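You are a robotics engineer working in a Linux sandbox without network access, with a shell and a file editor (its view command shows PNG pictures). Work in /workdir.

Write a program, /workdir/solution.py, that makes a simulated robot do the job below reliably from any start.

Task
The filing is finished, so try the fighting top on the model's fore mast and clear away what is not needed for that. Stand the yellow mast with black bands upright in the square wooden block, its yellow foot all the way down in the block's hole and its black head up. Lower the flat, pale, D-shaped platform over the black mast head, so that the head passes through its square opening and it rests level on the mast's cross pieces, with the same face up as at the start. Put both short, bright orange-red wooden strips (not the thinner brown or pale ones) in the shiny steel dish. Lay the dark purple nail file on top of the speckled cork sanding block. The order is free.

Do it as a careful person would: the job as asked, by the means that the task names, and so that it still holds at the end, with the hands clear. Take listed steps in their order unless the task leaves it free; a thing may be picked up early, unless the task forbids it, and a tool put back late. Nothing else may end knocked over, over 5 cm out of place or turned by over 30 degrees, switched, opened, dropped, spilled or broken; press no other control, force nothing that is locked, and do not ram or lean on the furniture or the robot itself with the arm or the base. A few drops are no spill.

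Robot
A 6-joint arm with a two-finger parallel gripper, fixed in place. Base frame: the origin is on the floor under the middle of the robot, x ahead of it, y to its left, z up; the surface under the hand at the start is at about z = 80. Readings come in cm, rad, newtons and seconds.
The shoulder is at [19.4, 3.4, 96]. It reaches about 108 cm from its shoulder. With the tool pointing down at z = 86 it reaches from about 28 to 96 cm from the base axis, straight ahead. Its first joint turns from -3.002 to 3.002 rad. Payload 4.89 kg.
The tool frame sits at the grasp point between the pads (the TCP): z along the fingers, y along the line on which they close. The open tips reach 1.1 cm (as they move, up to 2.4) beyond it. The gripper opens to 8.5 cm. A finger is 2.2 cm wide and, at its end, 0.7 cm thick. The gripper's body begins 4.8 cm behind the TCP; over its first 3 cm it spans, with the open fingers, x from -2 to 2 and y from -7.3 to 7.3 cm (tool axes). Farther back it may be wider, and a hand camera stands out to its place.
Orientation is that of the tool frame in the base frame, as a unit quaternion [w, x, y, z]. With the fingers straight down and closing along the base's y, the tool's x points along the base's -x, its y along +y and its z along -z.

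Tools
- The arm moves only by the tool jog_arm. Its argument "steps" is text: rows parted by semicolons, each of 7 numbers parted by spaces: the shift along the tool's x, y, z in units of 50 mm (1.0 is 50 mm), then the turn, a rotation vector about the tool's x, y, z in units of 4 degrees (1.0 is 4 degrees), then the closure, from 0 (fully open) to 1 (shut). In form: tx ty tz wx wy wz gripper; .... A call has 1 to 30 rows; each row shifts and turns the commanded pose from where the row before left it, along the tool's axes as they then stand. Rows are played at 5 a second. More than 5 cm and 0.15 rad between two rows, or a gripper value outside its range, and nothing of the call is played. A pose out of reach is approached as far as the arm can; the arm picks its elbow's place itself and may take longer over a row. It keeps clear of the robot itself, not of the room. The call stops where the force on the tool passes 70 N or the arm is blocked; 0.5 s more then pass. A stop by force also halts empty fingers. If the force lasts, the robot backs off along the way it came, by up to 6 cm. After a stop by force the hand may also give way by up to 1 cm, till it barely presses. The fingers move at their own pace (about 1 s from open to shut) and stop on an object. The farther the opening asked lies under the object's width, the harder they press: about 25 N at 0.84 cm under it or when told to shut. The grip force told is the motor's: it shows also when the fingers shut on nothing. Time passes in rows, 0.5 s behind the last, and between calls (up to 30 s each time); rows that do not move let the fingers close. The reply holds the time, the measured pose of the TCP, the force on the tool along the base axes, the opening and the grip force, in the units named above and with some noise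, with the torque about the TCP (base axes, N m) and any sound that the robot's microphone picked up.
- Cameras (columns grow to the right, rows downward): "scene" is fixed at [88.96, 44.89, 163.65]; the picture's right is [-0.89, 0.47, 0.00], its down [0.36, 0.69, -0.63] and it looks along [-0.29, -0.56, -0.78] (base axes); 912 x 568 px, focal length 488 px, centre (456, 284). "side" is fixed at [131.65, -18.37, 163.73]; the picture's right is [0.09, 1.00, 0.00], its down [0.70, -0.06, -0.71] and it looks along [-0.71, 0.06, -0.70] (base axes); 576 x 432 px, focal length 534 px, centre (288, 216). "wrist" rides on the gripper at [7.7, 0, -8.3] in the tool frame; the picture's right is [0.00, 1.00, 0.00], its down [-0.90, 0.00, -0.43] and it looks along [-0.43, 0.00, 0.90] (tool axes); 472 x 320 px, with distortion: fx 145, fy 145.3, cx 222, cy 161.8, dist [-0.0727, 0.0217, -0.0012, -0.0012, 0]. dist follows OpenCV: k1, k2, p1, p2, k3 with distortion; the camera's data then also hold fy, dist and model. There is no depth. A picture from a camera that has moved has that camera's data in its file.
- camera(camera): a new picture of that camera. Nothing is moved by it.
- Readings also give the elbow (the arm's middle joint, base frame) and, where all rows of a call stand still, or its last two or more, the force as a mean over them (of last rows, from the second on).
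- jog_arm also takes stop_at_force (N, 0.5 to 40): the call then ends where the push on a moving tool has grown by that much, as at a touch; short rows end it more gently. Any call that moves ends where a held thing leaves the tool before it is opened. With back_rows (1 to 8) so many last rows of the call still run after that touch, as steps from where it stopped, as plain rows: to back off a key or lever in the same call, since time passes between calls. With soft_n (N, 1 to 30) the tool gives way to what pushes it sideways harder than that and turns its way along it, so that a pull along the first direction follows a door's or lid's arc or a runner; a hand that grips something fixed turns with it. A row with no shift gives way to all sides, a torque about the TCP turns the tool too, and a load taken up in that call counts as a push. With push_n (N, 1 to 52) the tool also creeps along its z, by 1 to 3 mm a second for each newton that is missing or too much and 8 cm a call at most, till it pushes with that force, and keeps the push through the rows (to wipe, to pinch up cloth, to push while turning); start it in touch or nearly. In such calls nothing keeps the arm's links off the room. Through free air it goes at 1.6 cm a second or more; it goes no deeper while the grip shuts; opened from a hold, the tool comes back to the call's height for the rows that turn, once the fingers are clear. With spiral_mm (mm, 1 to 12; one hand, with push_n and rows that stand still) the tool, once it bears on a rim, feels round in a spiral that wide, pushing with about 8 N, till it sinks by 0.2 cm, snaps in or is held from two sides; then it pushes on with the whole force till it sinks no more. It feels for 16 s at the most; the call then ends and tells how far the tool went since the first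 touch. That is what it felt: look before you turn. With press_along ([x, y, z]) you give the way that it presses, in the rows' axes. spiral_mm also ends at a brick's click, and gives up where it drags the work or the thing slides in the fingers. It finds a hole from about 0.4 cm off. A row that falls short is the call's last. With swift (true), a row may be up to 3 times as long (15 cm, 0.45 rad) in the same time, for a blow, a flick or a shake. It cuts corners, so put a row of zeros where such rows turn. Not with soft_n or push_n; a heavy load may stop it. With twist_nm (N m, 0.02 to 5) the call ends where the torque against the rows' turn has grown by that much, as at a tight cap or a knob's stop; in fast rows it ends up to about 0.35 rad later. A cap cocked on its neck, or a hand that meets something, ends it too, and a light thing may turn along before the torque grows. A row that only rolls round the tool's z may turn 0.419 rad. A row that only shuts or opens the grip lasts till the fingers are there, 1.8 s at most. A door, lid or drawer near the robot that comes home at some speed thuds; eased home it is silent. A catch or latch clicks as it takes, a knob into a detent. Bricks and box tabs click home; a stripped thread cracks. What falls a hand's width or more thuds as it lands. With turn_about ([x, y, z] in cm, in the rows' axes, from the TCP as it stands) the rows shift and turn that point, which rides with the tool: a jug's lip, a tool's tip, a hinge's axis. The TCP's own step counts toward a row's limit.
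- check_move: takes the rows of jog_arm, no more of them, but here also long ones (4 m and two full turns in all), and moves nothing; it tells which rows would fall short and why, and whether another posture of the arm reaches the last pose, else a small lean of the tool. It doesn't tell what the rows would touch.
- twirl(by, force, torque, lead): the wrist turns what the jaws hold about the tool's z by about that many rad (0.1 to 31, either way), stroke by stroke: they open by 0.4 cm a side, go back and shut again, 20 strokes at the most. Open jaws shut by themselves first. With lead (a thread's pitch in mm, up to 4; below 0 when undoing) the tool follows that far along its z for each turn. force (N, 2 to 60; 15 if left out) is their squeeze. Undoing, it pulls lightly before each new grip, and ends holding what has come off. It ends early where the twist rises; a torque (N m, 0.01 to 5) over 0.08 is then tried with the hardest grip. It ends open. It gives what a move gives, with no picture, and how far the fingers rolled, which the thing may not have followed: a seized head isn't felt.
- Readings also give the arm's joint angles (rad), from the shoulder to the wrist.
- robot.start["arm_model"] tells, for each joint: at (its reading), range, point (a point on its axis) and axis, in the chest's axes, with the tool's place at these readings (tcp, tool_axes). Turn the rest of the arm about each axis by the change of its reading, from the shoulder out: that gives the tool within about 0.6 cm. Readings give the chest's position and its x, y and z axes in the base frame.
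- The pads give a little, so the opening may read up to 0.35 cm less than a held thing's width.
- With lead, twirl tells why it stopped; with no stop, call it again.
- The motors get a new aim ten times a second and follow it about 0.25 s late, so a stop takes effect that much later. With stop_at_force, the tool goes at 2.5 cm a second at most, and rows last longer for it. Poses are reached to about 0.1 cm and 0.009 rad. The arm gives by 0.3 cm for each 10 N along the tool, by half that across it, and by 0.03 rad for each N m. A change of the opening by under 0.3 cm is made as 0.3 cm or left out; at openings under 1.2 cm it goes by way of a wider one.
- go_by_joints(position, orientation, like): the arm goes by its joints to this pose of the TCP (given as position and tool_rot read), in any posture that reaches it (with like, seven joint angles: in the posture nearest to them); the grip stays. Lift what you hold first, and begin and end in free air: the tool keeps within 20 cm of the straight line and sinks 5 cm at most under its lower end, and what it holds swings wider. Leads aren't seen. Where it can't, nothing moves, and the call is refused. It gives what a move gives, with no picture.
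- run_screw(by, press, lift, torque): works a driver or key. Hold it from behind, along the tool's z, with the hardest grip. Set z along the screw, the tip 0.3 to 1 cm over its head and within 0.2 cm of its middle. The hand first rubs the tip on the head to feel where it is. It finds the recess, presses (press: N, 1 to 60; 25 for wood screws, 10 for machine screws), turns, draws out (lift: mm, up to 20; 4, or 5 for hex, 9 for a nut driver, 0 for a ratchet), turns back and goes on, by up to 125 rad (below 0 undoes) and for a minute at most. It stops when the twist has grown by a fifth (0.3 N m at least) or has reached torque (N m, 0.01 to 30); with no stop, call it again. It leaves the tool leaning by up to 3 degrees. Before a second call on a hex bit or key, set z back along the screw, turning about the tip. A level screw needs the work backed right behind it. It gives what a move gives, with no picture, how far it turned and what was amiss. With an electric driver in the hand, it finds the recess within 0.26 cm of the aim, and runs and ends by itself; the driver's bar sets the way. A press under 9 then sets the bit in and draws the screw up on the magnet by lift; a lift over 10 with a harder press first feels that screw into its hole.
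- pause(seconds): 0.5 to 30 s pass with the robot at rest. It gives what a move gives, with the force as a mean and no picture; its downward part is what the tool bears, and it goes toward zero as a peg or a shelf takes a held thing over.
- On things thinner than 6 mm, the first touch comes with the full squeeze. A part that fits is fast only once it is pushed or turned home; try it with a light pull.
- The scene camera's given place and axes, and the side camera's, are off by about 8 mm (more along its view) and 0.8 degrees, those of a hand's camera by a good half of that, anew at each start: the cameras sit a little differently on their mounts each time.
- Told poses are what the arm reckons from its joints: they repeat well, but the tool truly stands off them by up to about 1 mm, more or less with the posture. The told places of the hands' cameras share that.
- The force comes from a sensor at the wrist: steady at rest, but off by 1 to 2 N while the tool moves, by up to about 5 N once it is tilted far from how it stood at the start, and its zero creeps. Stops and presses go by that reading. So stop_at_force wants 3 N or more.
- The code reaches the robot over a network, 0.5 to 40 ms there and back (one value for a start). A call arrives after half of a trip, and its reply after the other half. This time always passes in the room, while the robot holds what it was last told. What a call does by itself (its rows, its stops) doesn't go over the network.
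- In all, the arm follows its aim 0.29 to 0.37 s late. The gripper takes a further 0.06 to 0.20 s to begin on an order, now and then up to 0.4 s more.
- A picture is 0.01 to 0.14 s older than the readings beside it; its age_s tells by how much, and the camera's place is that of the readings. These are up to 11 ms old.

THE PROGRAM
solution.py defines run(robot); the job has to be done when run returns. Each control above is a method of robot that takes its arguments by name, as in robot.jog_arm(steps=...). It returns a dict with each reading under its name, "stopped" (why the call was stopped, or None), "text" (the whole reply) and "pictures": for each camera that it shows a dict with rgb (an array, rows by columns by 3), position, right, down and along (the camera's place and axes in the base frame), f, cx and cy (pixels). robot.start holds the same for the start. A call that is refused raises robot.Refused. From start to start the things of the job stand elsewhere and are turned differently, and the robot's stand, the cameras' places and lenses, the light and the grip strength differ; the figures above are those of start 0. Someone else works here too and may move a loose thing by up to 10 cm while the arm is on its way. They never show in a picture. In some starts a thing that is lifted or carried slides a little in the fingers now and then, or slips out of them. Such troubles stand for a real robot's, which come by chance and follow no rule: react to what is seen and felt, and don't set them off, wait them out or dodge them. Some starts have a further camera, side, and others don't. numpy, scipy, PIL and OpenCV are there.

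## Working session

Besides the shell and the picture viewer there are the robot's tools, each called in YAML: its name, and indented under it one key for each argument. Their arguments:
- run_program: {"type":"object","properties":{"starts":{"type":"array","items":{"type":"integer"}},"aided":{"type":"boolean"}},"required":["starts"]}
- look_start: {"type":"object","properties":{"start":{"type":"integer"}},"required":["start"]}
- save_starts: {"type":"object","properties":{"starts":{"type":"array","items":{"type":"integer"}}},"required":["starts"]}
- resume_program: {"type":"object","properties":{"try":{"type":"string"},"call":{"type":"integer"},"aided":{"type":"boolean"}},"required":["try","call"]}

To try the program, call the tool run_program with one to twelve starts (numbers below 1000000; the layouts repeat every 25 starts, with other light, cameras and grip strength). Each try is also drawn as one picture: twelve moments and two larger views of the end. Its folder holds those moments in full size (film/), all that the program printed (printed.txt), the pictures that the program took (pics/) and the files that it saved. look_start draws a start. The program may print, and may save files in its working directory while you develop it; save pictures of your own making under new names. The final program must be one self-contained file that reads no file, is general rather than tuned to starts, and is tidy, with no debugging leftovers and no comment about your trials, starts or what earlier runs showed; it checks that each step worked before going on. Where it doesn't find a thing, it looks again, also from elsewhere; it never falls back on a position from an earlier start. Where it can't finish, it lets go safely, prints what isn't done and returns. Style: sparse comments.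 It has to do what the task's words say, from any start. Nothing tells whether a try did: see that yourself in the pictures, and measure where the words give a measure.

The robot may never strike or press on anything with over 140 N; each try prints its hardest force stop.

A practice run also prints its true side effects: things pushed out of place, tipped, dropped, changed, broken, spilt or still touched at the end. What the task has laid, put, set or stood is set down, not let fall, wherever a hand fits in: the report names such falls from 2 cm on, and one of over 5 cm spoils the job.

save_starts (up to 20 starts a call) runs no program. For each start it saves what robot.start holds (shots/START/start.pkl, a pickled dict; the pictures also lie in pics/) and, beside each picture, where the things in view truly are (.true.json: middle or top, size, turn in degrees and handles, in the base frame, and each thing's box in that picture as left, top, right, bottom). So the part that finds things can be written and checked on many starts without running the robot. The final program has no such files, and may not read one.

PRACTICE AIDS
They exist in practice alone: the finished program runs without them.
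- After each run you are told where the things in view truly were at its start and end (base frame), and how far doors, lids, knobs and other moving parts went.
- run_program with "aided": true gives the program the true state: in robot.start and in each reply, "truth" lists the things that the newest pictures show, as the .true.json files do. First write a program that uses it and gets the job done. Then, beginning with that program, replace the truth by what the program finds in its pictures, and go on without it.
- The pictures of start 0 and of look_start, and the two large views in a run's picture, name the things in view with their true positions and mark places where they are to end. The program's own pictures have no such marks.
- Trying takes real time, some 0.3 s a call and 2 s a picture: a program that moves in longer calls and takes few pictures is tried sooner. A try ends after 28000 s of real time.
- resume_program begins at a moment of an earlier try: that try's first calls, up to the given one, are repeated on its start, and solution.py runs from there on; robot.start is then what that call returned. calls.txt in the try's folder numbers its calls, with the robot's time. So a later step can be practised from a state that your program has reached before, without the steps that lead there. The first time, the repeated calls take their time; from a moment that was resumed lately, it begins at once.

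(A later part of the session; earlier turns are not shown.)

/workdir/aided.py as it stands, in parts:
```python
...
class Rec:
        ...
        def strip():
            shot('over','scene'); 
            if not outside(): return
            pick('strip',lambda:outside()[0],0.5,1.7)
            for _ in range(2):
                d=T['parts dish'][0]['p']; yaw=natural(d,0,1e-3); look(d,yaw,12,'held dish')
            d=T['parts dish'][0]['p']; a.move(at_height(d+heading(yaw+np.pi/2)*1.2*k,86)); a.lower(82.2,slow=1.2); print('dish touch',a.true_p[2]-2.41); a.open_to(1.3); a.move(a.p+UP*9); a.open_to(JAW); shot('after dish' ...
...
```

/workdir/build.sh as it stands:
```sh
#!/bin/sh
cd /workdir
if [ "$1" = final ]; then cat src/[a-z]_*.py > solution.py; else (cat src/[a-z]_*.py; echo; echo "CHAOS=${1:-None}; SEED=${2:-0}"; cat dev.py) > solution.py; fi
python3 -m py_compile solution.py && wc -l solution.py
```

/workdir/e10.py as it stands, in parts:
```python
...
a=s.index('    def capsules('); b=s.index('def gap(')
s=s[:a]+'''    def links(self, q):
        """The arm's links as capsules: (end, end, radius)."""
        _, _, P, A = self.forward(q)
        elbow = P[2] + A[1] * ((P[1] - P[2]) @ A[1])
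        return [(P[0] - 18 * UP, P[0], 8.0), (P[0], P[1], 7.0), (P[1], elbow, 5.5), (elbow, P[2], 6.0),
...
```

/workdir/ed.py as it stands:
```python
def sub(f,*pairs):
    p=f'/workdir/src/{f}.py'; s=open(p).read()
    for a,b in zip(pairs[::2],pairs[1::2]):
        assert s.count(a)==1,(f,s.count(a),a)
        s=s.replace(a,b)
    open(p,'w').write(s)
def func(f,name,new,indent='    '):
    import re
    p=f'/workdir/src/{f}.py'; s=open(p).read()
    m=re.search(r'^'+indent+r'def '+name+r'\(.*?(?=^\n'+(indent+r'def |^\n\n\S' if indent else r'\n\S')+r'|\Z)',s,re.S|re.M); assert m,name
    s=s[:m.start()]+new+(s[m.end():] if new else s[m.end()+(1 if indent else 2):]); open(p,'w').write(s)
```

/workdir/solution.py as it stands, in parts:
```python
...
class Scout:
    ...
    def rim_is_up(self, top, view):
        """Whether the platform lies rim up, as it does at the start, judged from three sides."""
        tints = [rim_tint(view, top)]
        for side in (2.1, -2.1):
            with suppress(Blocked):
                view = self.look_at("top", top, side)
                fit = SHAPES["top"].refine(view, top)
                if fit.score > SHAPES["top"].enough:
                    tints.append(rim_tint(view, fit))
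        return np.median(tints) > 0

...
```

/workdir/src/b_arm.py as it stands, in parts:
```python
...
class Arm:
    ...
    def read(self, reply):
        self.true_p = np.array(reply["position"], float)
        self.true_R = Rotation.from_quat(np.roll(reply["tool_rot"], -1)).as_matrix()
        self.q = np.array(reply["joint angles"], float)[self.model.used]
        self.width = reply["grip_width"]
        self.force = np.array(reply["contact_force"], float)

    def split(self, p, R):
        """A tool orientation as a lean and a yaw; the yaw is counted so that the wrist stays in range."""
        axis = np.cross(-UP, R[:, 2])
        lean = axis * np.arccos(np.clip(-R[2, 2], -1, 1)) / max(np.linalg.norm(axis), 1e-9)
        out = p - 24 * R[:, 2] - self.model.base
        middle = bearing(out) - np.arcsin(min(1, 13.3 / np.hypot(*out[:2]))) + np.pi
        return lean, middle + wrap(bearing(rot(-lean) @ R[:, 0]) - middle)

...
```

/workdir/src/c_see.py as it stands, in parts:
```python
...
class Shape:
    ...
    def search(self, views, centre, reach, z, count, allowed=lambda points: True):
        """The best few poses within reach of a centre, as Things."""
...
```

```bash
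cd /workdir && sed -n 301,570p src/e_job.py; cat dev.py; cat seg.py
```

```text
            origin = arm.true_R.T @ (foot - arm.true_p)
            lean = (origin - arm.load.origin) @ arm.load.axes[:, 0] / MAST_GRIP
            leans = abs(lean) > 0.025
            arm.load = Load("upright", origin, arm.load.axes @ rot([0, -lean * leans, 0]))
            if side == np.pi and not leans:
                return block
            arm.move(arm.p + 1.5 * UP)
        raise Trouble("the mast does not stay straight in the fingers")

    def feel_for_hole(self, block, probes=9):
        """Dab the foot where the hole most likely is, learning from each miss. True once it goes in."""
        arm = self.arm
        axes = rot(block.yaw * UP)
        offsets = grid(np.zeros(3), 0.4, 0.01)
        belief = np.exp(-0.5 * ((offsets / (0.08, 0.06, 1)) ** 2).sum(-1))
        slack = HOLE[0] / 2 - MAST_RADIUS
        lag = at_height(arm.p + arm.R @ arm.load.origin - arm.true_p - arm.true_R @ arm.load.origin, 0)
        for _ in range(probes):
            arm.move(arm.p + 0.3 * UP)
            aim = offsets.reshape(-1, 3)[gaussian_filter(belief, 3.5).argmax()]
            p, R = arm.load.pose(block.p + axes @ aim + lag, block.yaw)
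            arm.move(at_height(p, arm.p[2]), R)
            if not arm.lower(p[2] - 0.45):
                return True
            foot = arm.true_p + arm.true_R @ arm.load.origin
            lag = (lag + at_height(arm.p + arm.R @ arm.load.origin - foot, 0)) / 2
            tried = np.all(np.abs(offsets - (foot - block.p) @ axes)[..., :2] < 0.9 * slack, -1)
            belief *= 1 - 0.92 * gaussian_filter(tried.astype(float), 1)
        arm.move(arm.p + 1.5 * UP)
        return False

    def seat_mast(self, block):
        """Push the mast down, let go and see by its bands that it is home."""
        arm = self.arm
        bottom = block.p - HOLE[1] * UP
        goal = arm.load.pose(bottom, block.yaw)[0]
        arm.lower(goal[2] - 0.4, guard=6)
        if arm.true_p[2] > goal[2] + HOLE[1] - 1.0:
            raise Trouble("the mast sticks in the mouth of the hole")
        for _ in range(3):
            gripping = arm.p
            arm.open_to(STANDING_GRASP.opening)
            arm.obstacle = mast_in(block)
            arm.move(gripping + 7 * heading(block.yaw) + 2 * UP)
            view = self.scout.shoot()
            shift, _ = band_shift(view, bottom, UP, MAST_BANDS[:4])
            if abs(shift) < 0.35 and band_shift(view, bottom, UP, MAST_BANDS[:1])[1] > 0.1:
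                self.standing = block
                del self.scout.known["mast"]
                return
            arm.move(gripping)
            arm.shut()
            arm.lower(arm.p[2] - 2.0, guard=12)
        arm.open_to(STANDING_GRASP.opening)
        arm.move(arm.p + 7 * heading(block.yaw) + 2 * UP)
        raise Trouble("the mast is not all the way down")

    def stand_mast(self):
        arm, scout = self.arm, self.scout
        if not arm.load:
            if arm.obstacle is not None:
                scout.fallen.add("mast")
                scout.locate("mast")
                arm.obstacle = self.standing = self.seat = None
            self.clear_way_for_top(scout.locate("block")[0])
            self.take_mast()
        # The round shaft may have rolled in the fingers, and the square foot with it.
        for roll in (0, 0.08, -0.08):
            block = self.sight_foot(self.come_to_block())
            if self.feel_for_hole(block._replace(yaw=block.yaw + roll)):
                return self.seat_mast(block)
        self.put_back()
        raise Trouble("the mast's foot did not find the hole")

    def find_head(self):
        above = at_height(self.standing.p, BENCH + SHAPES["head"].rise)
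        for back in (6.5, 8.0, 5.0):
            with suppress(Blocked):
                if found := SHAPES["head"].find(self.look_down_mast(back), above, 3, above[2]):
                    return found[0]
        return None

    def look_down_mast(self, back):
        inward = bearing(self.arm.model.base - self.standing.p)
        self.arm.travel(at_height(self.standing.p - back * heading(inward), BENCH + SHAPES["head"].rise + 7), facing(inward))
        return self.scout.shoot()

    def mast_stands(self):
        return bool(self.standing and (self.top_on_mast() or self.find_head()))

    def top_on_mast(self):
        """The platform, if it is seen to lie round the mast's head."""
        if not self.seat:
            return None
        shape = SHAPES["top"]
        self.arm.open_to(JAW)
        for back in (4, 0):
            view = self.look_down_mast(back)
            fits = [shape.refine(view, self.seat)] + shape.find(view, self.seat.p, 2, self.seat.p[2], 1)
            fit = max(fits, key=lambda fit: fit.score)
            if fit.score > 0.5 and apart(fit.p, self.seat.p) < 1.6:
                return fit
        return None

    def top_fitted(self):
        return self.seated and bool(self.top_on_mast())

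    def carry_low(self, top):
        """Before lifting the platform high, bring it clear of the small things on the mat and of the bench's edge."""
        toward = self.scout.from_mat(top.p)[1] - MAT[1] / 2
        shift = np.clip(toward, 7, 12) - toward
        if 0 < abs(shift) < 25:
            with suppress(Blocked):
                self.hover([(top.p + shift * heading(self.scout.mat.yaw + np.pi / 2), top.yaw)], CRUISE)

    def draw_top_clear(self, top):
        """Draw the platform by its opening, over bare ground, to where the arm gets at it."""
        scout = self.scout

        def open_way(way):
            goal = top.p + way
            lane = grid(top.p + way / 2, (np.linalg.norm(way) / 2 + 3.5, 3.5), 0.4, bearing(way))
            climbs = scout.on_mat(goal, 4.5) and not scout.on_mat(top.p, 1)
            nears = apart(top.p + unit(way), self.standing.p) < min(apart(top.p, self.standing.p), 14)
            return (not (climbs or nears) and scout.bare(lane, top).mean() > 0.9
                    and self.top_handy(top._replace(p=goal), self.standing, ROOM + 1.5, 1.5))

        ways = (way for length in (4, 7, 10, 14, 18) for way in arc(length, 24))
        self.draw(top.p - 0.6 * UP, *itertools.islice(filter(open_way, ways), 12))
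        scout.known["top"] = top._replace(p=at_height(self.arm.p, top.p[2]))

    def turn_top_over(self):
        """Take the held platform anew, slantwise, on a free spot; stand it on its edge past the upright and let it tip."""
        arm, scout = self.arm, self.scout

        def handy(top):
            p, R = grasp_pose("top", top, TURNING_GRASP)
            poses = (p, R), (p + 3 * UP, R @ TURN_OVER)
            return scout.from_mat(top.p)[1] > 10 and all(
                arm.room(*pose) > ROOM + 1.5 and not scout.intrusion("top", *pose, JAW) for pose in poses)

        self.park((9.5, 16), handy)
        top, view = scout.locate("top")
        self.pick("top", top, view, [TURNING_GRASP])
        R = arm.R @ TURN_OVER
        on_edge = top.p + TOP[1] / 2 * UP - R @ arm.load.origin
        arm.move(on_edge + 3 * UP, R)
        arm.lower(on_edge[2] - 0.8, slow=1.6)
        arm.open_to(JAW)
        arm.move(arm.p - 6 * R[:, 2])

    def take_top(self):
        top, view = self.scout.locate("top")
        self.tumbled = self.tumbled and not self.scout.rim_is_up(top, view)
        hemmed = len(self.failures(top)) >= 2 or not self.top_handy(top, self.standing, ROOM, np.inf)
        if hemmed or self.tumbled:
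            self.scout.look_round()
        if hemmed:
            self.failed = []
            return self.draw_top_clear(top)
        self.pick("top", top, view)
        return self.turn_top_over() if self.tumbled else self.carry_low(top)

    def fit_top(self):
        arm = self.arm
        if self.tumbled:
            self.put_back()
        if not arm.load:
            if top := self.top_on_mast():
                return self.reseat_top(top)
            self.head = self.standing and self.find_head()
            if not self.head:
                raise Missing("the mast does not stand")
            self.take_top()
        if not arm.load:
            return None
        trees = at_height(self.head.p, self.standing.p[2] + MAST_TREES - HOLE[1] + SHAPES["top"].rise)
        height = MAST_LENGTH - MAST_TREES + 3.5
        square = self.inward(trees, self.standing.yaw + np.pi * np.arange(2))
        yaw = max(square + [yaw + np.pi / 2 for yaw in square],
                  key=lambda yaw: all(arm.posture(*arm.load.pose(trees + z * UP, yaw)) is not None for z in (0, height)))
        self.seat, self.seated = Thing(trees, yaw, 1), False
        arm.travel(*arm.load.pose(trees + height * UP, yaw))
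        self.scout.shoot()  # shows whether it has slid in the fingers
        self.set_down(trees, yaw, 0.8)
        self.seated = True
        return arm.move(arm.p + 2 * UP)

    def reseat_top(self, top):
        """Take the platform where it slipped onto the cross pieces, and set it down squarely."""
        arm = self.arm
        self.seated = True
        grasps = [grasp for grasp in GRASPS["top"] if grasp.cost == 0 and arm.posture(*grasp_pose("top", top, grasp)) is not None]
        if grasps:
            try:
                self.grip("top", top, grasps[0], height=10, depth=0.0)
                arm.move(arm.p + 1.2 * UP)
                self.set_down(self.seat.p, top.yaw - wrap(top.yaw - self.seat.yaw, np.pi / 2), 0.8)
            finally:
                if not arm.load:
                    arm.move(at_height(arm.p, top.p[2] + 12))

    def recover(self, trouble):
        """Let go of what the fingers caught by chance and rise clear; after a slip, note where to look first."""
        arm = self.arm
        if isinstance(trouble, Dropped):
            name = self.source[0]
            self.scout.known[name] = Thing(trouble.place, 0.0, 0)
            if name == "strip":
                self.slips.insert(0, trouble.place)
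            elif name == "top":
                self.tumbled = True
            else:
                self.scout.fallen.add(name)
        if not isinstance(trouble, (Blocked, Missing)):
            with suppress(Trouble):
                if arm.closure == 1 and not arm.load:
                    arm.open_to((arm.gripped if isinstance(trouble, Dropped) else arm.width) + 0.9)
                arm.move(arm.within_reach(arm.p + 4 * UP, arm.R))

    def attempt(self, done, act):
        """Work at a step until it is seen to be done. Returns whether work was needed, and the trouble if it failed."""
        patience, worked, last, stuck = 12, False, None, 0
        while patience > 0:
            try:
                if stuck >= 3:
                    self.put_back()
                if not self.arm.load:
                    stuck = 0
                    self.arm.open_to(JAW)
                    if done():
                        return worked, None
                worked, patience = True, patience - 1
                act()
            except Trouble as trouble:
                patience -= 5 if isinstance(trouble, Missing) else 0.5
                last, stuck = trouble, stuck + 1
                self.recover(trouble)
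        with suppress(Trouble):
            self.put_back()
        return worked, last or Trouble("it did not stay so")

    def run(self):
        """Do the steps, then go over them again until none needs work. Returns what is left undone."""
        steps = {"put both strips in the dish": (self.strips_cleared, self.clear_strip),
                 "lay the nail file on the sanding block": (self.file_laid, self.lay_file),
                 "stand the mast in its block": (self.mast_stands, self.stand_mast),
                 "fit the platform on the mast": (self.top_fitted, self.fit_top)}
        self.scout.get_bearings()
        for _ in range(3):
            results = {name: self.attempt(*step) for name, step in steps.items()}
            if not any(worked for worked, _ in results.values()):
                break
        return [f"{name} ({trouble})" for name, (_, trouble) in results.items() if trouble]


def run(robot):
    job = Job(robot)
    try:
        undone = job.run()
    except (Trouble, robot.Refused) as trouble:
        undone = [f"the rest of the job ({trouble})"]
        with suppress(Trouble, robot.Refused):
            job.put_back()
    for step in undone:
        print("Not done:", step)
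    if not undone:
        print("Done.")


import pickle, time, functools, traceback
_LOG=open('dbg.txt','w'); _depth=[0]
def _say(*a): print(' '*_depth[0]+' '.join(str(x) for x in a),file=_LOG,flush=True)
np.set_printoptions(precision=2,suppress=True,linewidth=200)
_TN={'fore mast':'mast','mast block socket':'block','fighting top':'top','notched trestletree':'strip','nail file':'file','sanding block':'cork','parts dish':'dish','mast crosstrees':'head'}
class Rec:
    def __init__(s,robot):
        s.r=robot; s.start=robot.start; s.log=[]; s.last=robot.start; s.stack=[]; s.Refused=robot.Refused; s.T={}; s.n=0; s.job=None; s.note(robot.start.get('truth',[]))
    def note(s,tr):
        new={}
        for t in tr:
            if t['name'] in _TN: new.setdefault(_TN[t['name']],[]).append((np.array(t.get('centre',t.get('top')),float),t['yaw'],t.get('tilt')))
        for n,ts in new.items():
            for t in ts:
                if n!='head' and n in s.T and min(np.linalg.norm(t[0]-o[0]) for o in s.T[n])>0.35:
                    a=s.job.arm; held=a.load and a.load.name.replace('upright','mast')==n and np.linalg.norm(t[0]-a.true_p)<14
                    if held:
                        c=a.load.points.mean(0); _say('~held',n,'err',a.true_R.T@(t[0]-a.true_p)-c,'tilt',t[2],'yaw',t[1])
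                    else: _say('~MOVED',n,t[0],t[1],t[2])
            if len(ts)>=len(s.T.get(n,[])): s.T[n]=ts
            else: k=np.argmin([np.linalg.norm(ts[0][0]-q[0]) for q in s.T[n]]); s.T[n][k]=ts[0]
    def chaos(s,k):
        a=s.job.arm
        if not hasattr(s,'plan'):
            g=np.random.default_rng(int(np.asarray(s.start['pictures']['wrist']['rgb'],int).sum())+SEED)
            s.plan={n:[int(g.integers(lo,hi)) for _ in range(c)] for n,(c,lo,hi) in CHAOS.items()}; s.rows=0; _say('PLAN',s.plan)
        if not a.load: s.rows=0; return None
        n=a.load.name.replace('upright','mast'); rows=k['steps'].split(';')
        if not s.plan.get(n) or 'stop_at_force' in k: return None
        j=max(0,s.plan[n][0]-s.rows); s.rows+=len(rows)
        if s.plan[n][0]<0:
            p,R=a.p,a.R
            for r in rows:
                r=np.array(r.split(),float); p=p+R@r[:3]*5; R=R@rot(np.radians(r[3:6]*4))
            if p[2]<112 or len(rows)>=30: return None
            j=max(0,len(rows)+s.plan[n][0])
        if j>=len(rows) or j>25: return None
        s.plan[n].pop(0); c=max(0,1-(a.width+1.6)/JAW)
        rows=rows[:j]+[' '.join(r.split()[:6])+f' {c}' for r in rows[j:j+3]]+[f'0 0 0 0 0 0 {c}']*2
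        s.r.jog_arm(steps=';'.join(rows)); o=s.r.jog_arm(steps='0 0 0 0 0 0 1;0 0 0 0 0 0 1'); s.n+=1
        _say('~FORCED',n,o['position'])
        if o['grip_width']<0.55*a.gripped: o['stopped']='the held thing left the tool'
        else: o['stopped']='forced'
        return o
    def jog_arm(s,**k):
        o=(CHAOS and s.chaos(k)) or s.r.jog_arm(**k); s.last=o; s.n+=1
        p,R=s.job.arm.p,s.job.arm.R
        for r in k['steps'].split(';'):
            r=np.array(r.split(),float); p=p+R@r[:3]*5; R=R@rot(np.radians(r[3:6]*4))
        lag=(np.linalg.norm(p-o['position']),20*np.linalg.norm(rotvec(R.T@Rotation.from_quat(np.roll(o['tool_rot'],-1)).as_matrix())))
        if not o['stopped'] and max(lag)>0.9: _say('~LAG',np.array(lag))
        for l in o['text'].split('\n'):
            if 'out of reach' in l or 'leant' in l: _say('!! TEXT',l[:150])
        _say('.jog',s.n,k['steps'].count(';')+1,k.get('stop_at_force',''),'t',o['time_s'],o['position'],'F',o['contact_force'],'w',o['grip_width'],(o['stopped'] or '')[:70])
        snd=[l for l in o['text'].split('\n') if 'sound' in l or 'thud' in l or 'hear' in l]
        if snd: _say('~SOUND',snd)
        return o
    def camera(s,**k):
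        o=s.r.camera(**k); s.n+=1; s.log.append(('/'.join(s.stack),k['camera'],o,{a:b for a,b in s.last.items() if a not in('pictures','truth')})); _say('.pic',len(s.log)-1); s.note(o.get('truth',[])); return o
def _show(r,name,rec):
    name=name.split()[-1] if name else name
    if isinstance(r,Thing):
        s=f'{r.p} {np.degrees(r.yaw):.1f} s{r.score:.2f}'+(f' slope {np.degrees(r.slope):.1f}' if r.slope else '')
        if name in rec.T:
            t=min(rec.T[name],key=lambda t:apart(t[0],r.p)); p=t[0]+(heading(r.yaw)*7.32 if name=='mast' else 0)
            s+=f' ERR {((r.p-p)@rot(r.yaw*UP))[:2]} {np.degrees(wrap(r.yaw-np.radians(t[1]),np.pi/2)):.1f}'
        return s
    if isinstance(r,Grasp): return 'Grasp'+str(np.array(r))
    if isinstance(r,list) and r and isinstance(r[0],Thing): return ' | '.join(f'{t.p[:2].round(0)} {t.score:.2f}' for t in r[:5])
    if isinstance(r,(tuple,list)): return '('+', '.join(_show(x,name,rec) for x in r[:4])+')'
    if isinstance(r,View): return ''
    if isinstance(r,(float,np.floating)): return f'{r:.3f}'
    return str(r)
def _wrap(owner,fn,rec,kind=None,quiet=False):
    f=owner[fn] if isinstance(owner,dict) else getattr(owner,fn)
    @functools.wraps(f)
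    def g(*a,**k):
        name=kind or next((x for x in a if isinstance(x,str)),'strip' if 'fallen' in fn else '')
        if not quiet: _say('>',fn,name if not kind else '',f'#{rec.n} t{rec.last["time_s"]:.0f}')
        rec.stack.append(fn+(' '+name if name and not kind else '')); _depth[0]+=1
        try: r=f(*a,**k)
        except Exception as e:
            _depth[0]-=1; rec.stack.pop()
            if not getattr(e,'told',0): e.told=1; _say('!!',fn,type(e).__name__,e)
            raise
        _depth[0]-=1; rec.stack.pop()
        if r is not None or quiet: _say('=',fn,name if not kind else '',_show(r,name,rec))
        return r
    if isinstance(owner,dict): owner[fn]=g
    else: setattr(owner,fn,g)
_run=run
def run(robot):
    rec=Rec(robot); G=globals()
    for fn in 'turn_top_over draw_top_clear draw pick grip reseat_top set_down park put_back clear_strip lay_file stand_mast fit_top take_mast seat_mast feel_for_hole'.split(): _wrap(Job,fn,rec)
    for fn in 'strips_cleared file_laid mast_stands top_fitted top_on_mast choose_grasp'.split(): _wrap(Job,fn,rec,quiet=True)
    for fn,k in (('come_to_block','block'),('sight_foot','block'),('find_head','head')): _wrap(Job,fn,rec,k,True)
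    for fn in 'leads inspect confirm find_fallen_strip'.split(): _wrap(Scout,fn,rec,quiet=True)
    for fn in 'sweep'.split(): _wrap(Scout,fn,rec)
    for fn in 'rim_tint count_strips calibrate find_mat foot_on_block band_shift'.split(): _wrap(G,fn,rec,quiet=True)
    init=Job.__init__
    def init2(s,r): init(s,r); rec.job=s
    Job.__init__=init2
    try: _run(rec)
    except Exception: _say(traceback.format_exc()); raise
    finally:
        _say('END t',rec.last['time_s'],'calls',rec.n,'cpu',round(time.process_time()))
        pickle.dump(rec.log,open('log.pkl','wb')); pickle.dump((rec.job.scout.fix,rec.job.scout.wood,tuple(rec.job.scout.mat)),open('cal.pkl','wb'))
import sys,re
run,a,b=sys.argv[1].replace('s','_start') if '_' not in sys.argv[1] else sys.argv[1],int(sys.argv[2]),int(sys.argv[3]); n=0; full=len(sys.argv)>4; pic=''
for l in open(f'/workdir/runs/{run}/dbg.txt'):
    l=l.strip()
    if l.startswith('.jog'): n=int(l.split()[1])
    if l.startswith('.pic'): pic+=' p'+l.split()[1]; continue
    if a<=n<=b and (full or not l.startswith('.jog')):
        print((pic[-12:]+' ' if pic else '')+re.sub(r'stopped in row (\d+): the force.*','TOUCH',l)[:150])
    if full or not l.startswith('.jog') or n<a: pic=''
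```

```bash
cd /workdir && python3 -W ignore seg.py 033s104 100 480 | grep -v "^p[0-9]* *$" | head -150
```

```text
 p25 ~held file err [-0.12  0.02  0.59] tilt 4 yaw 46.0
= confirm cork [83.02 10.31 83.  ] 46.4 s0.78 ERR [-0.12 -0.14] -0.6
> set_down  #102 t193
!! set_down Dropped it slipped out of the fingers
= file_laid  False
> lay_file  #107 t201
 p26 ~MOVED file [82.3 11.6 83.2] 48.0 0
 p27 p28 = inspect file ([82.18 11.54 83.2 ] 48.0 s0.91 ERR [-0.12  0.04] 0.0, )
> pick file #113 t216
= choose_grasp file Grasp[6.   3.14 0.   1.9  2.9  0.36]
> grip file #113 t216
 p29 = confirm file [81.95 11.23 83.2 ] 48.0 s0.98 ERR [-0.51  0.01] 0.0
 p30 ~held file err [-0.52 -0.08  0.11] tilt 0 yaw 47.0
= confirm cork [82.83 10.52 83.  ] 46.2 s0.80 ERR [-0.04 -0.07] -0.8
> set_down  #125 t234
 p31 ~MOVED file [83.2 11.  83.2] 46.0 0
= file_laid  True
= mast_stands  False
> stand_mast  #134 t249
 p32 = inspect block ([ 38.83 -24.83  84.2 ] 135.0 s0.97 ERR [-0.04  0.14] 0.0, )
> sweep  #136 t253
= sweep  ()
= leads top [ 73. -24.] 0.97 | [ 86. -16.] 0.30 | [ 30. -71.] 0.30 | [  3. -29.] 0.30
 p33 = inspect top ([ 72.66 -23.62  80.5 ] 228.6 s0.97 ERR [0.12 0.04] -0.4, )
> take_mast  #138 t258
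 p34 = inspect mast ([63.53  4.16 81.17] 405.2 s0.90 ERR [ 0.39 -0.  ] 0.2, )
> pick mast #140 t261
= choose_grasp mast Grasp[0.   0.   0.7  1.08 3.4  0.  ]
> grip mast #140 t261
 p35 = confirm mast [63.41  4.04 81.17] 405.0 s0.90 ERR [0.22 0.02] -0.0
~SOUND ['heard: thud']
!! come_to_block Dropped it slipped out of the fingers
= mast_stands  False
> stand_mast  #154 t287
 p36 ~MOVED mast [ 61.6 -11.7  81.9] 134.0 85
= inspect block ([ 38.84 -24.83  84.2 ] 134.8 s0.97 ERR [-0.05  0.14] -0.2, )
 p37 = inspect top ([ 72.66 -23.62  80.5 ] 229.4 s0.97 ERR [0.12 0.04] 0.4, )
> take_mast  #158 t293
 p38 p39 p40 = inspect mast ([64.04 -4.87 81.32] 69.9 s0.96 ERR [-0.07  0.06] 25.9, )
> pick mast #164 t306
= choose_grasp mast Grasp[0.   0.   0.7  1.08 3.4  0.  ]
> grip mast #164 t306
 p41 = confirm mast [64.12 -4.75 81.32] 69.8 s0.90 ERR [0.07 0.03] 25.8
 p42 ~held mast err [-0.02  0.03  0.07] tilt 0 yaw -126.0
= come_to_block  [ 38.83 -24.87  84.2 ] 224.9 s0.97 ERR [0.17 0.07] -0.1
 p43 ~held mast err [-0.06  0.01 -0.01] tilt 0 yaw -126.0
= foot_on_block  [ 40.28 -26.48  84.2 ]
 p44 ~held mast err [-0.1   0.07  0.03] tilt 0 yaw -125.0
= foot_on_block  [ 40.33 -23.3   84.2 ]
= sight_foot  [ 38.82 -24.88  84.2 ] 224.9 s0.97 ERR [0.18 0.07] -0.1
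> feel_for_hole  #184 t343
= feel_for_hole  False
 p45 ~held mast err [-0.02  0.14  0.09] tilt 0 yaw -125.0
= come_to_block  [ 38.82 -24.86  84.2 ] 225.1 s0.97 ERR [0.17 0.06] 0.1
 p46 ~held mast err [-0.1   0.11  0.  ] tilt 0 yaw -125.0
= foot_on_block  [ 40.23 -26.28  84.2 ]
 p47 ~held mast err [-0.09  0.    0.06] tilt 0 yaw -125.0
= foot_on_block  [ 40.27 -23.29  84.2 ]
= sight_foot  [ 38.83 -24.87  84.2 ] 225.1 s0.97 ERR [0.17 0.07] 0.1
> feel_for_hole  #221 t393
= feel_for_hole  False
 p48 ~held mast err [-0.06  0.04  0.09] tilt 0 yaw -125.0
= come_to_block  [ 38.82 -24.88  84.2 ] 225.0 s0.97 ERR [0.19 0.07] 0.0
 p49 ~held mast err [-0.16  0.08  0.07] tilt 0 yaw -125.0
= foot_on_block  [ 40.23 -26.43  84.2 ]
 p50 ~held mast err [-0.2   0.08  0.16] tilt 0 yaw -125.0
= foot_on_block  [ 40.36 -23.3   84.2 ]
= sight_foot  [ 38.82 -24.89  84.2 ] 225.0 s0.97 ERR [0.19 0.08] 0.0
> feel_for_hole  #258 t443
= feel_for_hole  False
> put_back  #286 t480
!! stand_mast Trouble the mast's foot did not find the hole
= mast_stands  False
> stand_mast  #294 t499
 p51 ~MOVED mast [ 61.5 -11.6  81.9] 133.0 85
= inspect block ([ 38.83 -24.82  84.2 ] 134.8 s0.97 ERR [-0.03  0.14] -0.2, )
 p52 = inspect top ([ 72.66 -23.62  80.5 ] 228.9 s0.97 ERR [0.12 0.04] -0.1, )
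> take_mast  #298 t506
 p53 p54 = inspect mast ([63.98 -4.73 81.25] 69.9 s0.93 slope -0.5 ERR [-0.01  0.04] 26.9, )
> pick mast #302 t514
= choose_grasp mast Grasp[0.   0.   0.7  1.08 3.4  0.  ]
> grip mast #302 t514
 p55 = confirm mast [64.13 -4.61 81.25] 69.7 s0.90 slope -0.5 ERR [ 0.15 -0.03] 26.7
 p56 ~held mast err [-0.15 -0.03 -0.01] tilt 1 yaw -125.0
= come_to_block  [ 38.83 -24.87  84.2 ] 225.2 s0.97 ERR [0.17 0.07] 0.2
 p57 ~held mast err [0.15 0.06 0.21] tilt 1 yaw -126.0
= foot_on_block  [ 40.16 -26.57  84.2 ]
 p58 ~held mast err [ 0.15  0.08 -0.19] tilt 2 yaw -126.0
= foot_on_block  [ 40.31 -23.29  84.2 ]
= sight_foot  [ 38.8  -24.88  84.2 ] 225.2 s0.97 ERR [0.2  0.06] 0.2
> feel_for_hole  #322 t550
= feel_for_hole  False
 p59 ~held mast err [0.35 0.06 0.  ] tilt 2 yaw -126.0
= come_to_block  [ 38.81 -24.87  84.2 ] 225.0 s0.97 ERR [0.18 0.06] 0.0
 p60 ~held mast err [ 0.31  0.1  -0.03] tilt 2 yaw -126.0
= foot_on_block  [ 40.45 -26.28  84.2 ]
 p61 ~held mast err [ 0.35  0.09 -0.07] tilt 1 yaw -126.0
= foot_on_block  [ 40.47 -23.15  84.2 ]
= sight_foot  [ 38.83 -24.89  84.2 ] 225.0 s0.97 ERR [0.18 0.09] 0.0
> feel_for_hole  #363 t601
= feel_for_hole  False
 p62 ~held mast err [ 0.2   0.11 -0.16] tilt 1 yaw -126.0
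= come_to_block  [ 38.82 -24.87  84.2 ] 225.1 s0.97 ERR [0.18 0.06] 0.1
 p63 ~held mast err [ 0.17  0.1  -0.23] tilt 1 yaw -126.0
= foot_on_block  [ 40.51 -26.12  84.2 ]
 p64 ~held mast err [ 0.12 -0.03 -0.25] tilt 1 yaw -126.0
= foot_on_block  [ 40.56 -23.04  84.2 ]
= sight_foot  [ 38.81 -24.87  84.2 ] 225.1 s0.97 ERR [0.19 0.06] 0.1
> feel_for_hole  #400 t651
= feel_for_hole  False
> put_back  #428 t687
!! stand_mast Trouble the mast's foot did not find the hole
= mast_stands  False
> stand_mast  #436 t706
 p65 ~MOVED mast [ 61.7 -10.7  81.9] 132.0 85
= inspect block ([ 38.83 -24.81  84.2 ] 134.8 s0.97 ERR [-0.03  0.13] -0.2, )
 p66 = inspect top ([ 72.66 -23.62  80.5 ] 228.2 s0.97 ERR [0.12 0.05] -0.8, )
> take_mast  #440 t713
 p67 p68 = inspect mast ([64.19 -3.91 81.32] 69.7 s0.97 ERR [-0.09  0.01] 27.7, )
> pick mast #444 t721
= choose_grasp mast Grasp[0.   0.   0.7  1.08 3.4  0.  ]
> grip mast #444 t721
 p69 = confirm mast [64.27 -3.72 81.32] 69.9 s0.90 ERR [ 0.12 -0.01] 27.9
 p70 ~held mast err [-2.1   0.02  4.67] tilt 37 yaw -173.0
= come_to_block  [ 38.81 -24.9   84.2 ] 225.0 s0.97 ERR [0.2  0.08] 0.0
 p71 ~held mast err [-2.13 -0.01  4.66] tilt 37 yaw -172.0
!! sight_foot Trouble the wooden block is not where it was
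> stand_mast  #461 t754
 p72 ~held mast err [-2.07  0.    4.66] tilt 37 yaw -172.0
= come_to_block  [ 38.8 -24.9  84.2] 225.2 s0.97 ERR [0.21 0.07] 0.2
 p73 ~held mast err [-2.17 -0.05  4.67] tilt 37 yaw -172.0
!! sight_foot Trouble the wooden block is not where it was
> stand_mast  #467 t763
 p74 ~held mast err [-2.11 -0.07  4.69] tilt 37 yaw -172.0
= come_to_block  [ 38.85 -24.86  84.2 ] 225.0 s0.97 ERR [0.15 0.08] 0.0
 p75 ~held mast err [-2.14  0.03  4.67] tilt 37 yaw -172.0
!! sight_foot Trouble the wooden block is not where it was
> put_back  #473 t773
= mast_stands  False
> stand_mast  #479 t788
 p76 ~MOVED mast [60.6 -9.4 81.8] 61.0 85
= inspect block ([ 38.83 -24.81  84.2 ] 134.8 s0.97 ERR [-0.03  0.13] -0.2, )
```

```bash
cd /workdir && python3 -W ignore seg.py 033s104 480 600 | head -60; cat > rolls.py <<'E'
import glob,re,sys
import numpy as np
for f in sorted(glob.glob('runs/0*/dbg.txt')):
    L=open(f).read().split('\n'); out=[]; held=None; new=False; fell=False; lie=''
    for l in L:
        s=l.strip()
        if s.startswith('> pick mast'): new=True
        if s.startswith('~MOVED mast'): lie=s[12:]
        if 'Dropped' in s and re.search('come_to_block|sight_foot|feel|pick|take_mast|park',s): fell=True
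        m=re.match(r'~held mast err .* tilt (\d+) yaw (-?[\d.]+)',s)
        if m: held=(int(m[1]),float(m[2]))
        m=re.match(r'= come_to_block .*\] (-?[\d.]+) s',s)
        if m and new and held:
            r=(held[1]-float(m[1])+45)%90-45; out.append(f'roll {r:.0f} tilt {held[0]} [{lie}]'); new=False; held=None
        if s.startswith('= feel_for_hole'): out.append(s.split()[-1][0])
    if any(o.startswith('roll') and abs(float(o.split()[1]))>2.5 for o in out) or 'F' in out: print(f[5:-8],' '.join(out))
E
python3 rolls.py | cut -c1-260
```

```text
 p76 ~MOVED mast [60.6 -9.4 81.8] 61.0 85
= inspect block ([ 38.83 -24.81  84.2 ] 134.8 s0.97 ERR [-0.03  0.13] -0.2, )
 p77 = inspect top ([ 72.66 -23.66  80.5 ] 228.9 s0.97 ERR [0.07 0.  ] -0.1, )
> take_mast  #483 t795
 p78 p79 = inspect mast ([64.08 -3.07 81.1 ] 61.5 s0.97 slope -0.5 ERR [-0.1  -0.03] 0.5, )
> pick mast #487 t804
= choose_grasp mast Grasp[0.   0.   0.7  1.08 3.4  0.  ]
> grip mast #487 t804
 p80 = confirm mast [64.23 -2.84 81.1 ] 61.1 s0.90 slope -0.5 ERR [ 0.18 -0.  ] 0.1
 p81 ~held mast err [-0.1   0.06 -0.07] tilt 1 yaw -135.0
= come_to_block  [ 38.83 -24.87  84.2 ] 225.1 s0.97 ERR [0.17 0.07] 0.1
 p82 ~held mast err [-0.18  0.05 -0.13] tilt 1 yaw -135.0
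= foot_on_block  [ 40.09 -26.8   84.2 ]
 p83 ~held mast err [ 0.16  0.01 -0.28] tilt 2 yaw -135.0
= foot_on_block  [ 40.28 -23.4   84.2 ]
= sight_foot  [ 38.82 -24.88  84.2 ] 225.1 s0.97 ERR [0.19 0.07] 0.1
> feel_for_hole  #507 t841
= feel_for_hole  True
> seat_mast  #510 t846
 p84 ~MOVED mast [ 38.8 -24.9  95.6] -135.0 1
= band_shift  (-0.090, 0.584)
= band_shift  (-0.110, 0.584)
= top_on_mast  None
 p85 = find_head  [ 38.7  -25.14 109.8 ] 0.0 s0.96 ERR [-0.1  -0.14] -45.0
= mast_stands  True
= top_fitted  False
> fit_top  #519 t862
= top_on_mast  None
 p86 = find_head  [ 38.67 -25.14 109.8 ] 0.0 s0.96 ERR [-0.13 -0.14] -45.0
 p87 = inspect top ([ 72.63 -23.66  80.5 ] 229.2 s0.97 ERR [ 0.09 -0.02] 0.2, )
> pick top #523 t866
= choose_grasp top Grasp[0.   4.71 0.   5.7  6.8  0.  ]
> grip top #523 t866
 p88 = confirm top [ 72.69 -23.69  80.5 ] 228.9 s0.99 ERR [0.07 0.05] -0.1
!! fit_top Dropped it slipped out of the fingers
= top_fitted  False
> fit_top  #537 t887
> put_back  #537 t887
= top_on_mast  None
 p89 ~MOVED top [ 67.  -18.5  80.5] -106.0 0
= find_head  [ 38.64 -25.14 109.8 ] 0.0 s0.96 ERR [-0.16 -0.14] -45.0
 p90 = inspect top ([ 66.97 -18.6   80.5 ] 253.8 s0.97 ERR [0.1 0. ] -0.2, )
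= rim_tint  0.013
 p91 = rim_tint  0.022
 p92 = rim_tint  0.022
> pick top #545 t899
= choose_grasp top Grasp[0.   4.71 0.   5.7  6.8  0.  ]
> grip top #545 t899
 p93 = confirm top [ 67.01 -18.57  80.5 ] 253.7 s0.98 ERR [0.06 0.03] -0.3
!! fit_top Dropped it slipped out of the fingers
= top_fitted  False
> fit_top  #560 t926
> put_back  #560 t926
= top_on_mast  None
 p94 ~MOVED top [ 62.  -13.9  80.3] -106.0 3
= find_head  [ 38.7  -25.14 109.8 ] 0.0 s0.97 ERR [-0.1  -0.14] -45.0
 p95 = inspect top ([ 61.87 -14.21  80.2 ] 434.8 s0.72 ERR [-0.33  0.05] 0.8, )
= rim_tint  0.001
 p96 = rim_tint  0.019
 p97 = rim_tint  0.020
011_start9 roll 4 tilt 3 [] F F F F F F F F roll 5 tilt 3 [[62.9  3.3 81.8] 46.0 85] F F F F F F F F roll 4 tilt 3 [[72.5 -4.9 82. ] -100.0 85] T
014_start9 roll 6 tilt 1 [[64.9 -5.1 81.8] 63.0 85] F F T
016_start13 roll 3 tilt 0 [[ 45.  -34.2  82. ] -74.0 85] T
017_start2 roll -1 tilt 1 [] roll -3 tilt 9 [[ 59.2 -29.7  82.4] 58.0 83] F T
017_start8 roll -4 tilt 7 [] roll 0 tilt 0 [[63.9 -4.  81.8] 49.0 85] T
019_start13 roll 0 tilt 0 [] F F F roll 0 tilt 0 [[55.4 -3.6 81.8] 38.0 85] T
020_start12 roll 0 tilt 0 [] F F F roll -3 tilt 1 [[62.7 -3.5 81.8] 45.0 85] F T
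020_start6 roll 4 tilt 1 [[ 53.3 -27.1  82.4] -127.0 83] F F F roll -0 tilt 1 [[ 53.5 -27.   82.4] -127.0 83] T
031_start54 roll 0 tilt 0 [] F F T
031_start62 roll 1 tilt 2 [] T F F F roll 0 tilt 0 [[61.6 -5.1 81.8] 46.0 85] T
032_start76 roll 0 tilt 0 [] F T
033_start104 roll 9 tilt 0 [[ 61.6 -11.7  81.9] 134.0 85] F F F roll 10 tilt 1 [[ 61.5 -11.6  81.9] 133.0 85] F F F roll -38 tilt 37 [[ 61.7 -10.7  81.9] 132.0 85] roll -0 tilt 1 [[60.6 -9.4 81.8] 61.0 85] T
```

```bash
cd /workdir && python3 - <<'E'
from ed import *
sub('e_job','''        for roll in (0, 0.08, -0.08):
''','''        for roll in (0, 0.08, -0.08) + (0.17, -0.17) * ("mast" in scout.fallen):
''')
E
./build.sh && grep -n "for roll" solution.py; python3 -m pyflakes solution.py 2>&1 | head
```

```text
1764 solution.py
1453:        for roll in (0, 0.08, -0.08) + (0.17, -0.17) * ("mast" in scout.fallen):
python3.13: No module named pyflakes
```

run_program:
  starts: [104]
  aided: true

```text
start 104: the program ran to its end; ended at 310 s after 173 calls; force stops 0; side effects: none; picture: runs/034_start104/film.png
truly, at the start (base frame, cm): fore mast middle [58.1, -1.3, 81.8], turned 45.0 degrees; mast block socket top [38.9, -24.7, 80.8], turned -135.0 degrees; fighting top middle [72.7, -23.5, 80.5], turned -131.0 degrees; mast crosstrees top [51.4, -7.9, 82.6], turned 45.0 degrees; notched trestletree middle [57.5, -53.2, 80.5], turned 83.0 degrees; parts dish top [23.6, -25.9, 81.0], turned -47.0 degrees; notched trestletree middle [79.8, -36.5, 80.5], turned 101.0 degrees; nail file middle [76.4, -20.0, 80.5], turned -57.0 degrees; sanding block middle [83.0, 10.5, 81.5], turned 47.0 degrees; pin vice middle [75.1, -12.7, 81.0], turned -67.0 degrees; walnut batten middle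 [65.7, -25.0, 80.4], turned -174.0 degrees; mast holding block middle [38.9, -24.7, 82.1], turned -135.0 degrees; glue tube cap middle [78.3, -11.7, 81.0], turned 174.0 degrees; glue tube middle [78.1, -13.6, 80.7], turned 174.0 degrees; black bottle cap middle [78.8, -18.6, 80.7], turned -135.0 degrees; empty zip bag middle [65.5, -32.9, 80.4], its own corners [[69.3, -26.0, 80.4], [57.1, -31.8, 80.4], [61.1, -40.1, 80.4], [73.2, -34.4, 80.4]], 100% lying open
truly, at the end (base frame, cm): fore mast middle [38.9, -24.7, 95.5], turned -135.0 degrees; mast block socket top [38.9, -24.7, 80.8], turned -135.0 degrees; fighting top middle [38.7, -24.8, 105.2], turned -134.0 degrees; mast crosstrees top [38.9, -24.7, 105.0], turned -135.0 degrees; notched trestletree middle [24.4, -25.2, 81.1], turned 120.0 degrees; parts dish top [23.6, -25.9, 81.0], turned -47.0 degrees; notched trestletree middle [22.4, -26.5, 81.1], turned 120.0 degrees; nail file middle [82.9, 10.7, 83.2], turned 46.0 degrees; sanding block middle [83.0, 10.5, 81.5], turned 47.0 degrees; mast holding block middle [38.9, -24.7, 82.1], turned -135.0 degrees; steel parts dish middle [23.6, -25.9, 81.5], turned -47.0 degrees; walnut batten middle [65.7, -25.0, 80.4], turned -174.0 degrees; empty zip bag middle [65.5, -32.9, 80.4], its own corners [[69.3, -26.0, 80.4], [57.1, -31.8, 80.4], [61.1, -40.1, 80.4], [73.2, -34.4, 80.4]], 100% lying open; drill switch middle [44.8, -66.5, 97.7], turned to -12.0 degrees (shut -12.0, open 12.0)
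truly, parts that move: drill switch turns from -12 (shut) to 12 (open) degrees: -12 at the start, -12 to -12 on the way, -12 at the end; drill quill slides from 0 (shut) to 30 (open) mm: -0 at the start, -0 to -0 on the way, -0 at the end; drill feed lever turns from 0 (shut) to 60 (open) degrees: -0 at the start, -0 to -0 on the way, -0 at the end; drill chuck turns from 0 (shut) to 360 (open) degrees: 0 at the start, 0 to 0 on the way, 0 at the end
Done.
```

```bash
cd /workdir && python3 - <<'E'
from ed import *
sub('d_scout','''"""Whether the platform lies rim up, as it does at the start, judged from three sides."""''','''"""Whether the platform lies right side up, judged by its rim from three sides."""''')
E
./build.sh final && python3 - <<'E'
import ast,re,collections
src=open('solution.py').read(); t=ast.parse(src)
words=collections.Counter(re.findall(r'[A-Za-z_]\w*',src))
for n in ast.walk(t):
    if isinstance(n,(ast.FunctionDef,ast.ClassDef)) and words[n.name]<2: print('unused def',n.name)
    if isinstance(n,ast.alias) and words[(n.asname or n.name)]<2: print('unused import',n.name)
for n in t.body:
    if isinstance(n,ast.Assign):
        for x in n.targets:
            if words[x.id]<2: print('unused const',x.id)
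# attributes stored but never loaded
st=collections.Counter();ld=collections.Counter()
for n in ast.walk(t):
    if isinstance(n,ast.Attribute): (st if isinstance(n.ctx,ast.Store) else ld)[n.attr]+=1
print('attr never read',[a for a in st if not ld[a]])
for f in ast.walk(t):
    if isinstance(f,ast.FunctionDef):
        s={x.id for x in ast.walk(f) if isinstance(x,ast.Name) and isinstance(x.ctx,ast.Store)}|{a.arg for a in f.args.args}
        l={x.id for x in ast.walk(f) if isinstance(x,ast.Name) and isinstance(x.ctx,ast.Load)}
        if s-l-{'_','self'}: print(f.name,s-l-{'_','self'})
print(max(map(len,src.split('\n'))))
for k in re.findall(r'^    "(\w+)": lambda',src,re.M): print(k,src.count('"'+k+'"')+src.count(' '+k+'"'),end='; ')
E
grep -n "#" solution.py; grep -n "open(\|truth\|print(" solution.py
```

```text
1653 solution.py
attr never read []
134
wood 5; green 6; bare 3; red 7; purple 3; yellow 4; pale 5; sliver 4; strip 19; steel 4; dish 14; dark 2; black 5; cork 9; 21:POST = -1.87  # the first joint's angle at which the arm comes to the post on its stand
384:# How well each pixel fits a material, 0 to 1. Colours are log ratios, counted from the bench's wood.
821:# Looks over the bench: along the mat, toward the robot, height, turn and pitch of the hand.
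827:# Room left for the machines at the back of the bench, beyond the mat's ends: along, toward the robot, height.
847:# The tops of the things that stand up from the bench.
1309:        # A fallen file may lie on the sanding block and hide it.
1452:        # The round shaft may have rolled in the fingers, and the square foot with it.
1569:        self.scout.shoot()  # shows whether it has slid in the fingers
1115:def footprint(grasp):
1148:            pads = thing.p + (footprint(grasp) - SHAPES[name].rise * UP) @ thing.axes().T
1651:        print("Not done:", step)
1653:        print("Done.")
```

```bash
cd /workdir && ./build.sh final && cat src/[a-z]_*.py | cmp - solution.py && echo same && tail -16 solution.py && ls runs | tail -3
```

```text
1653 solution.py
same
                break
        return [f"{name} ({trouble})" for name, (_, trouble) in results.items() if trouble]


def run(robot):
    job = Job(robot)
    try:
        undone = job.run()
    except (Trouble, robot.Refused) as trouble:
        undone = [f"the rest of the job ({trouble})"]
        with suppress(Trouble, robot.Refused):
            job.put_back()
    for step in undone:
        print("Not done:", step)
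    if not undone:
        print("Done.")
033_start88
033_start89
034_start104
```

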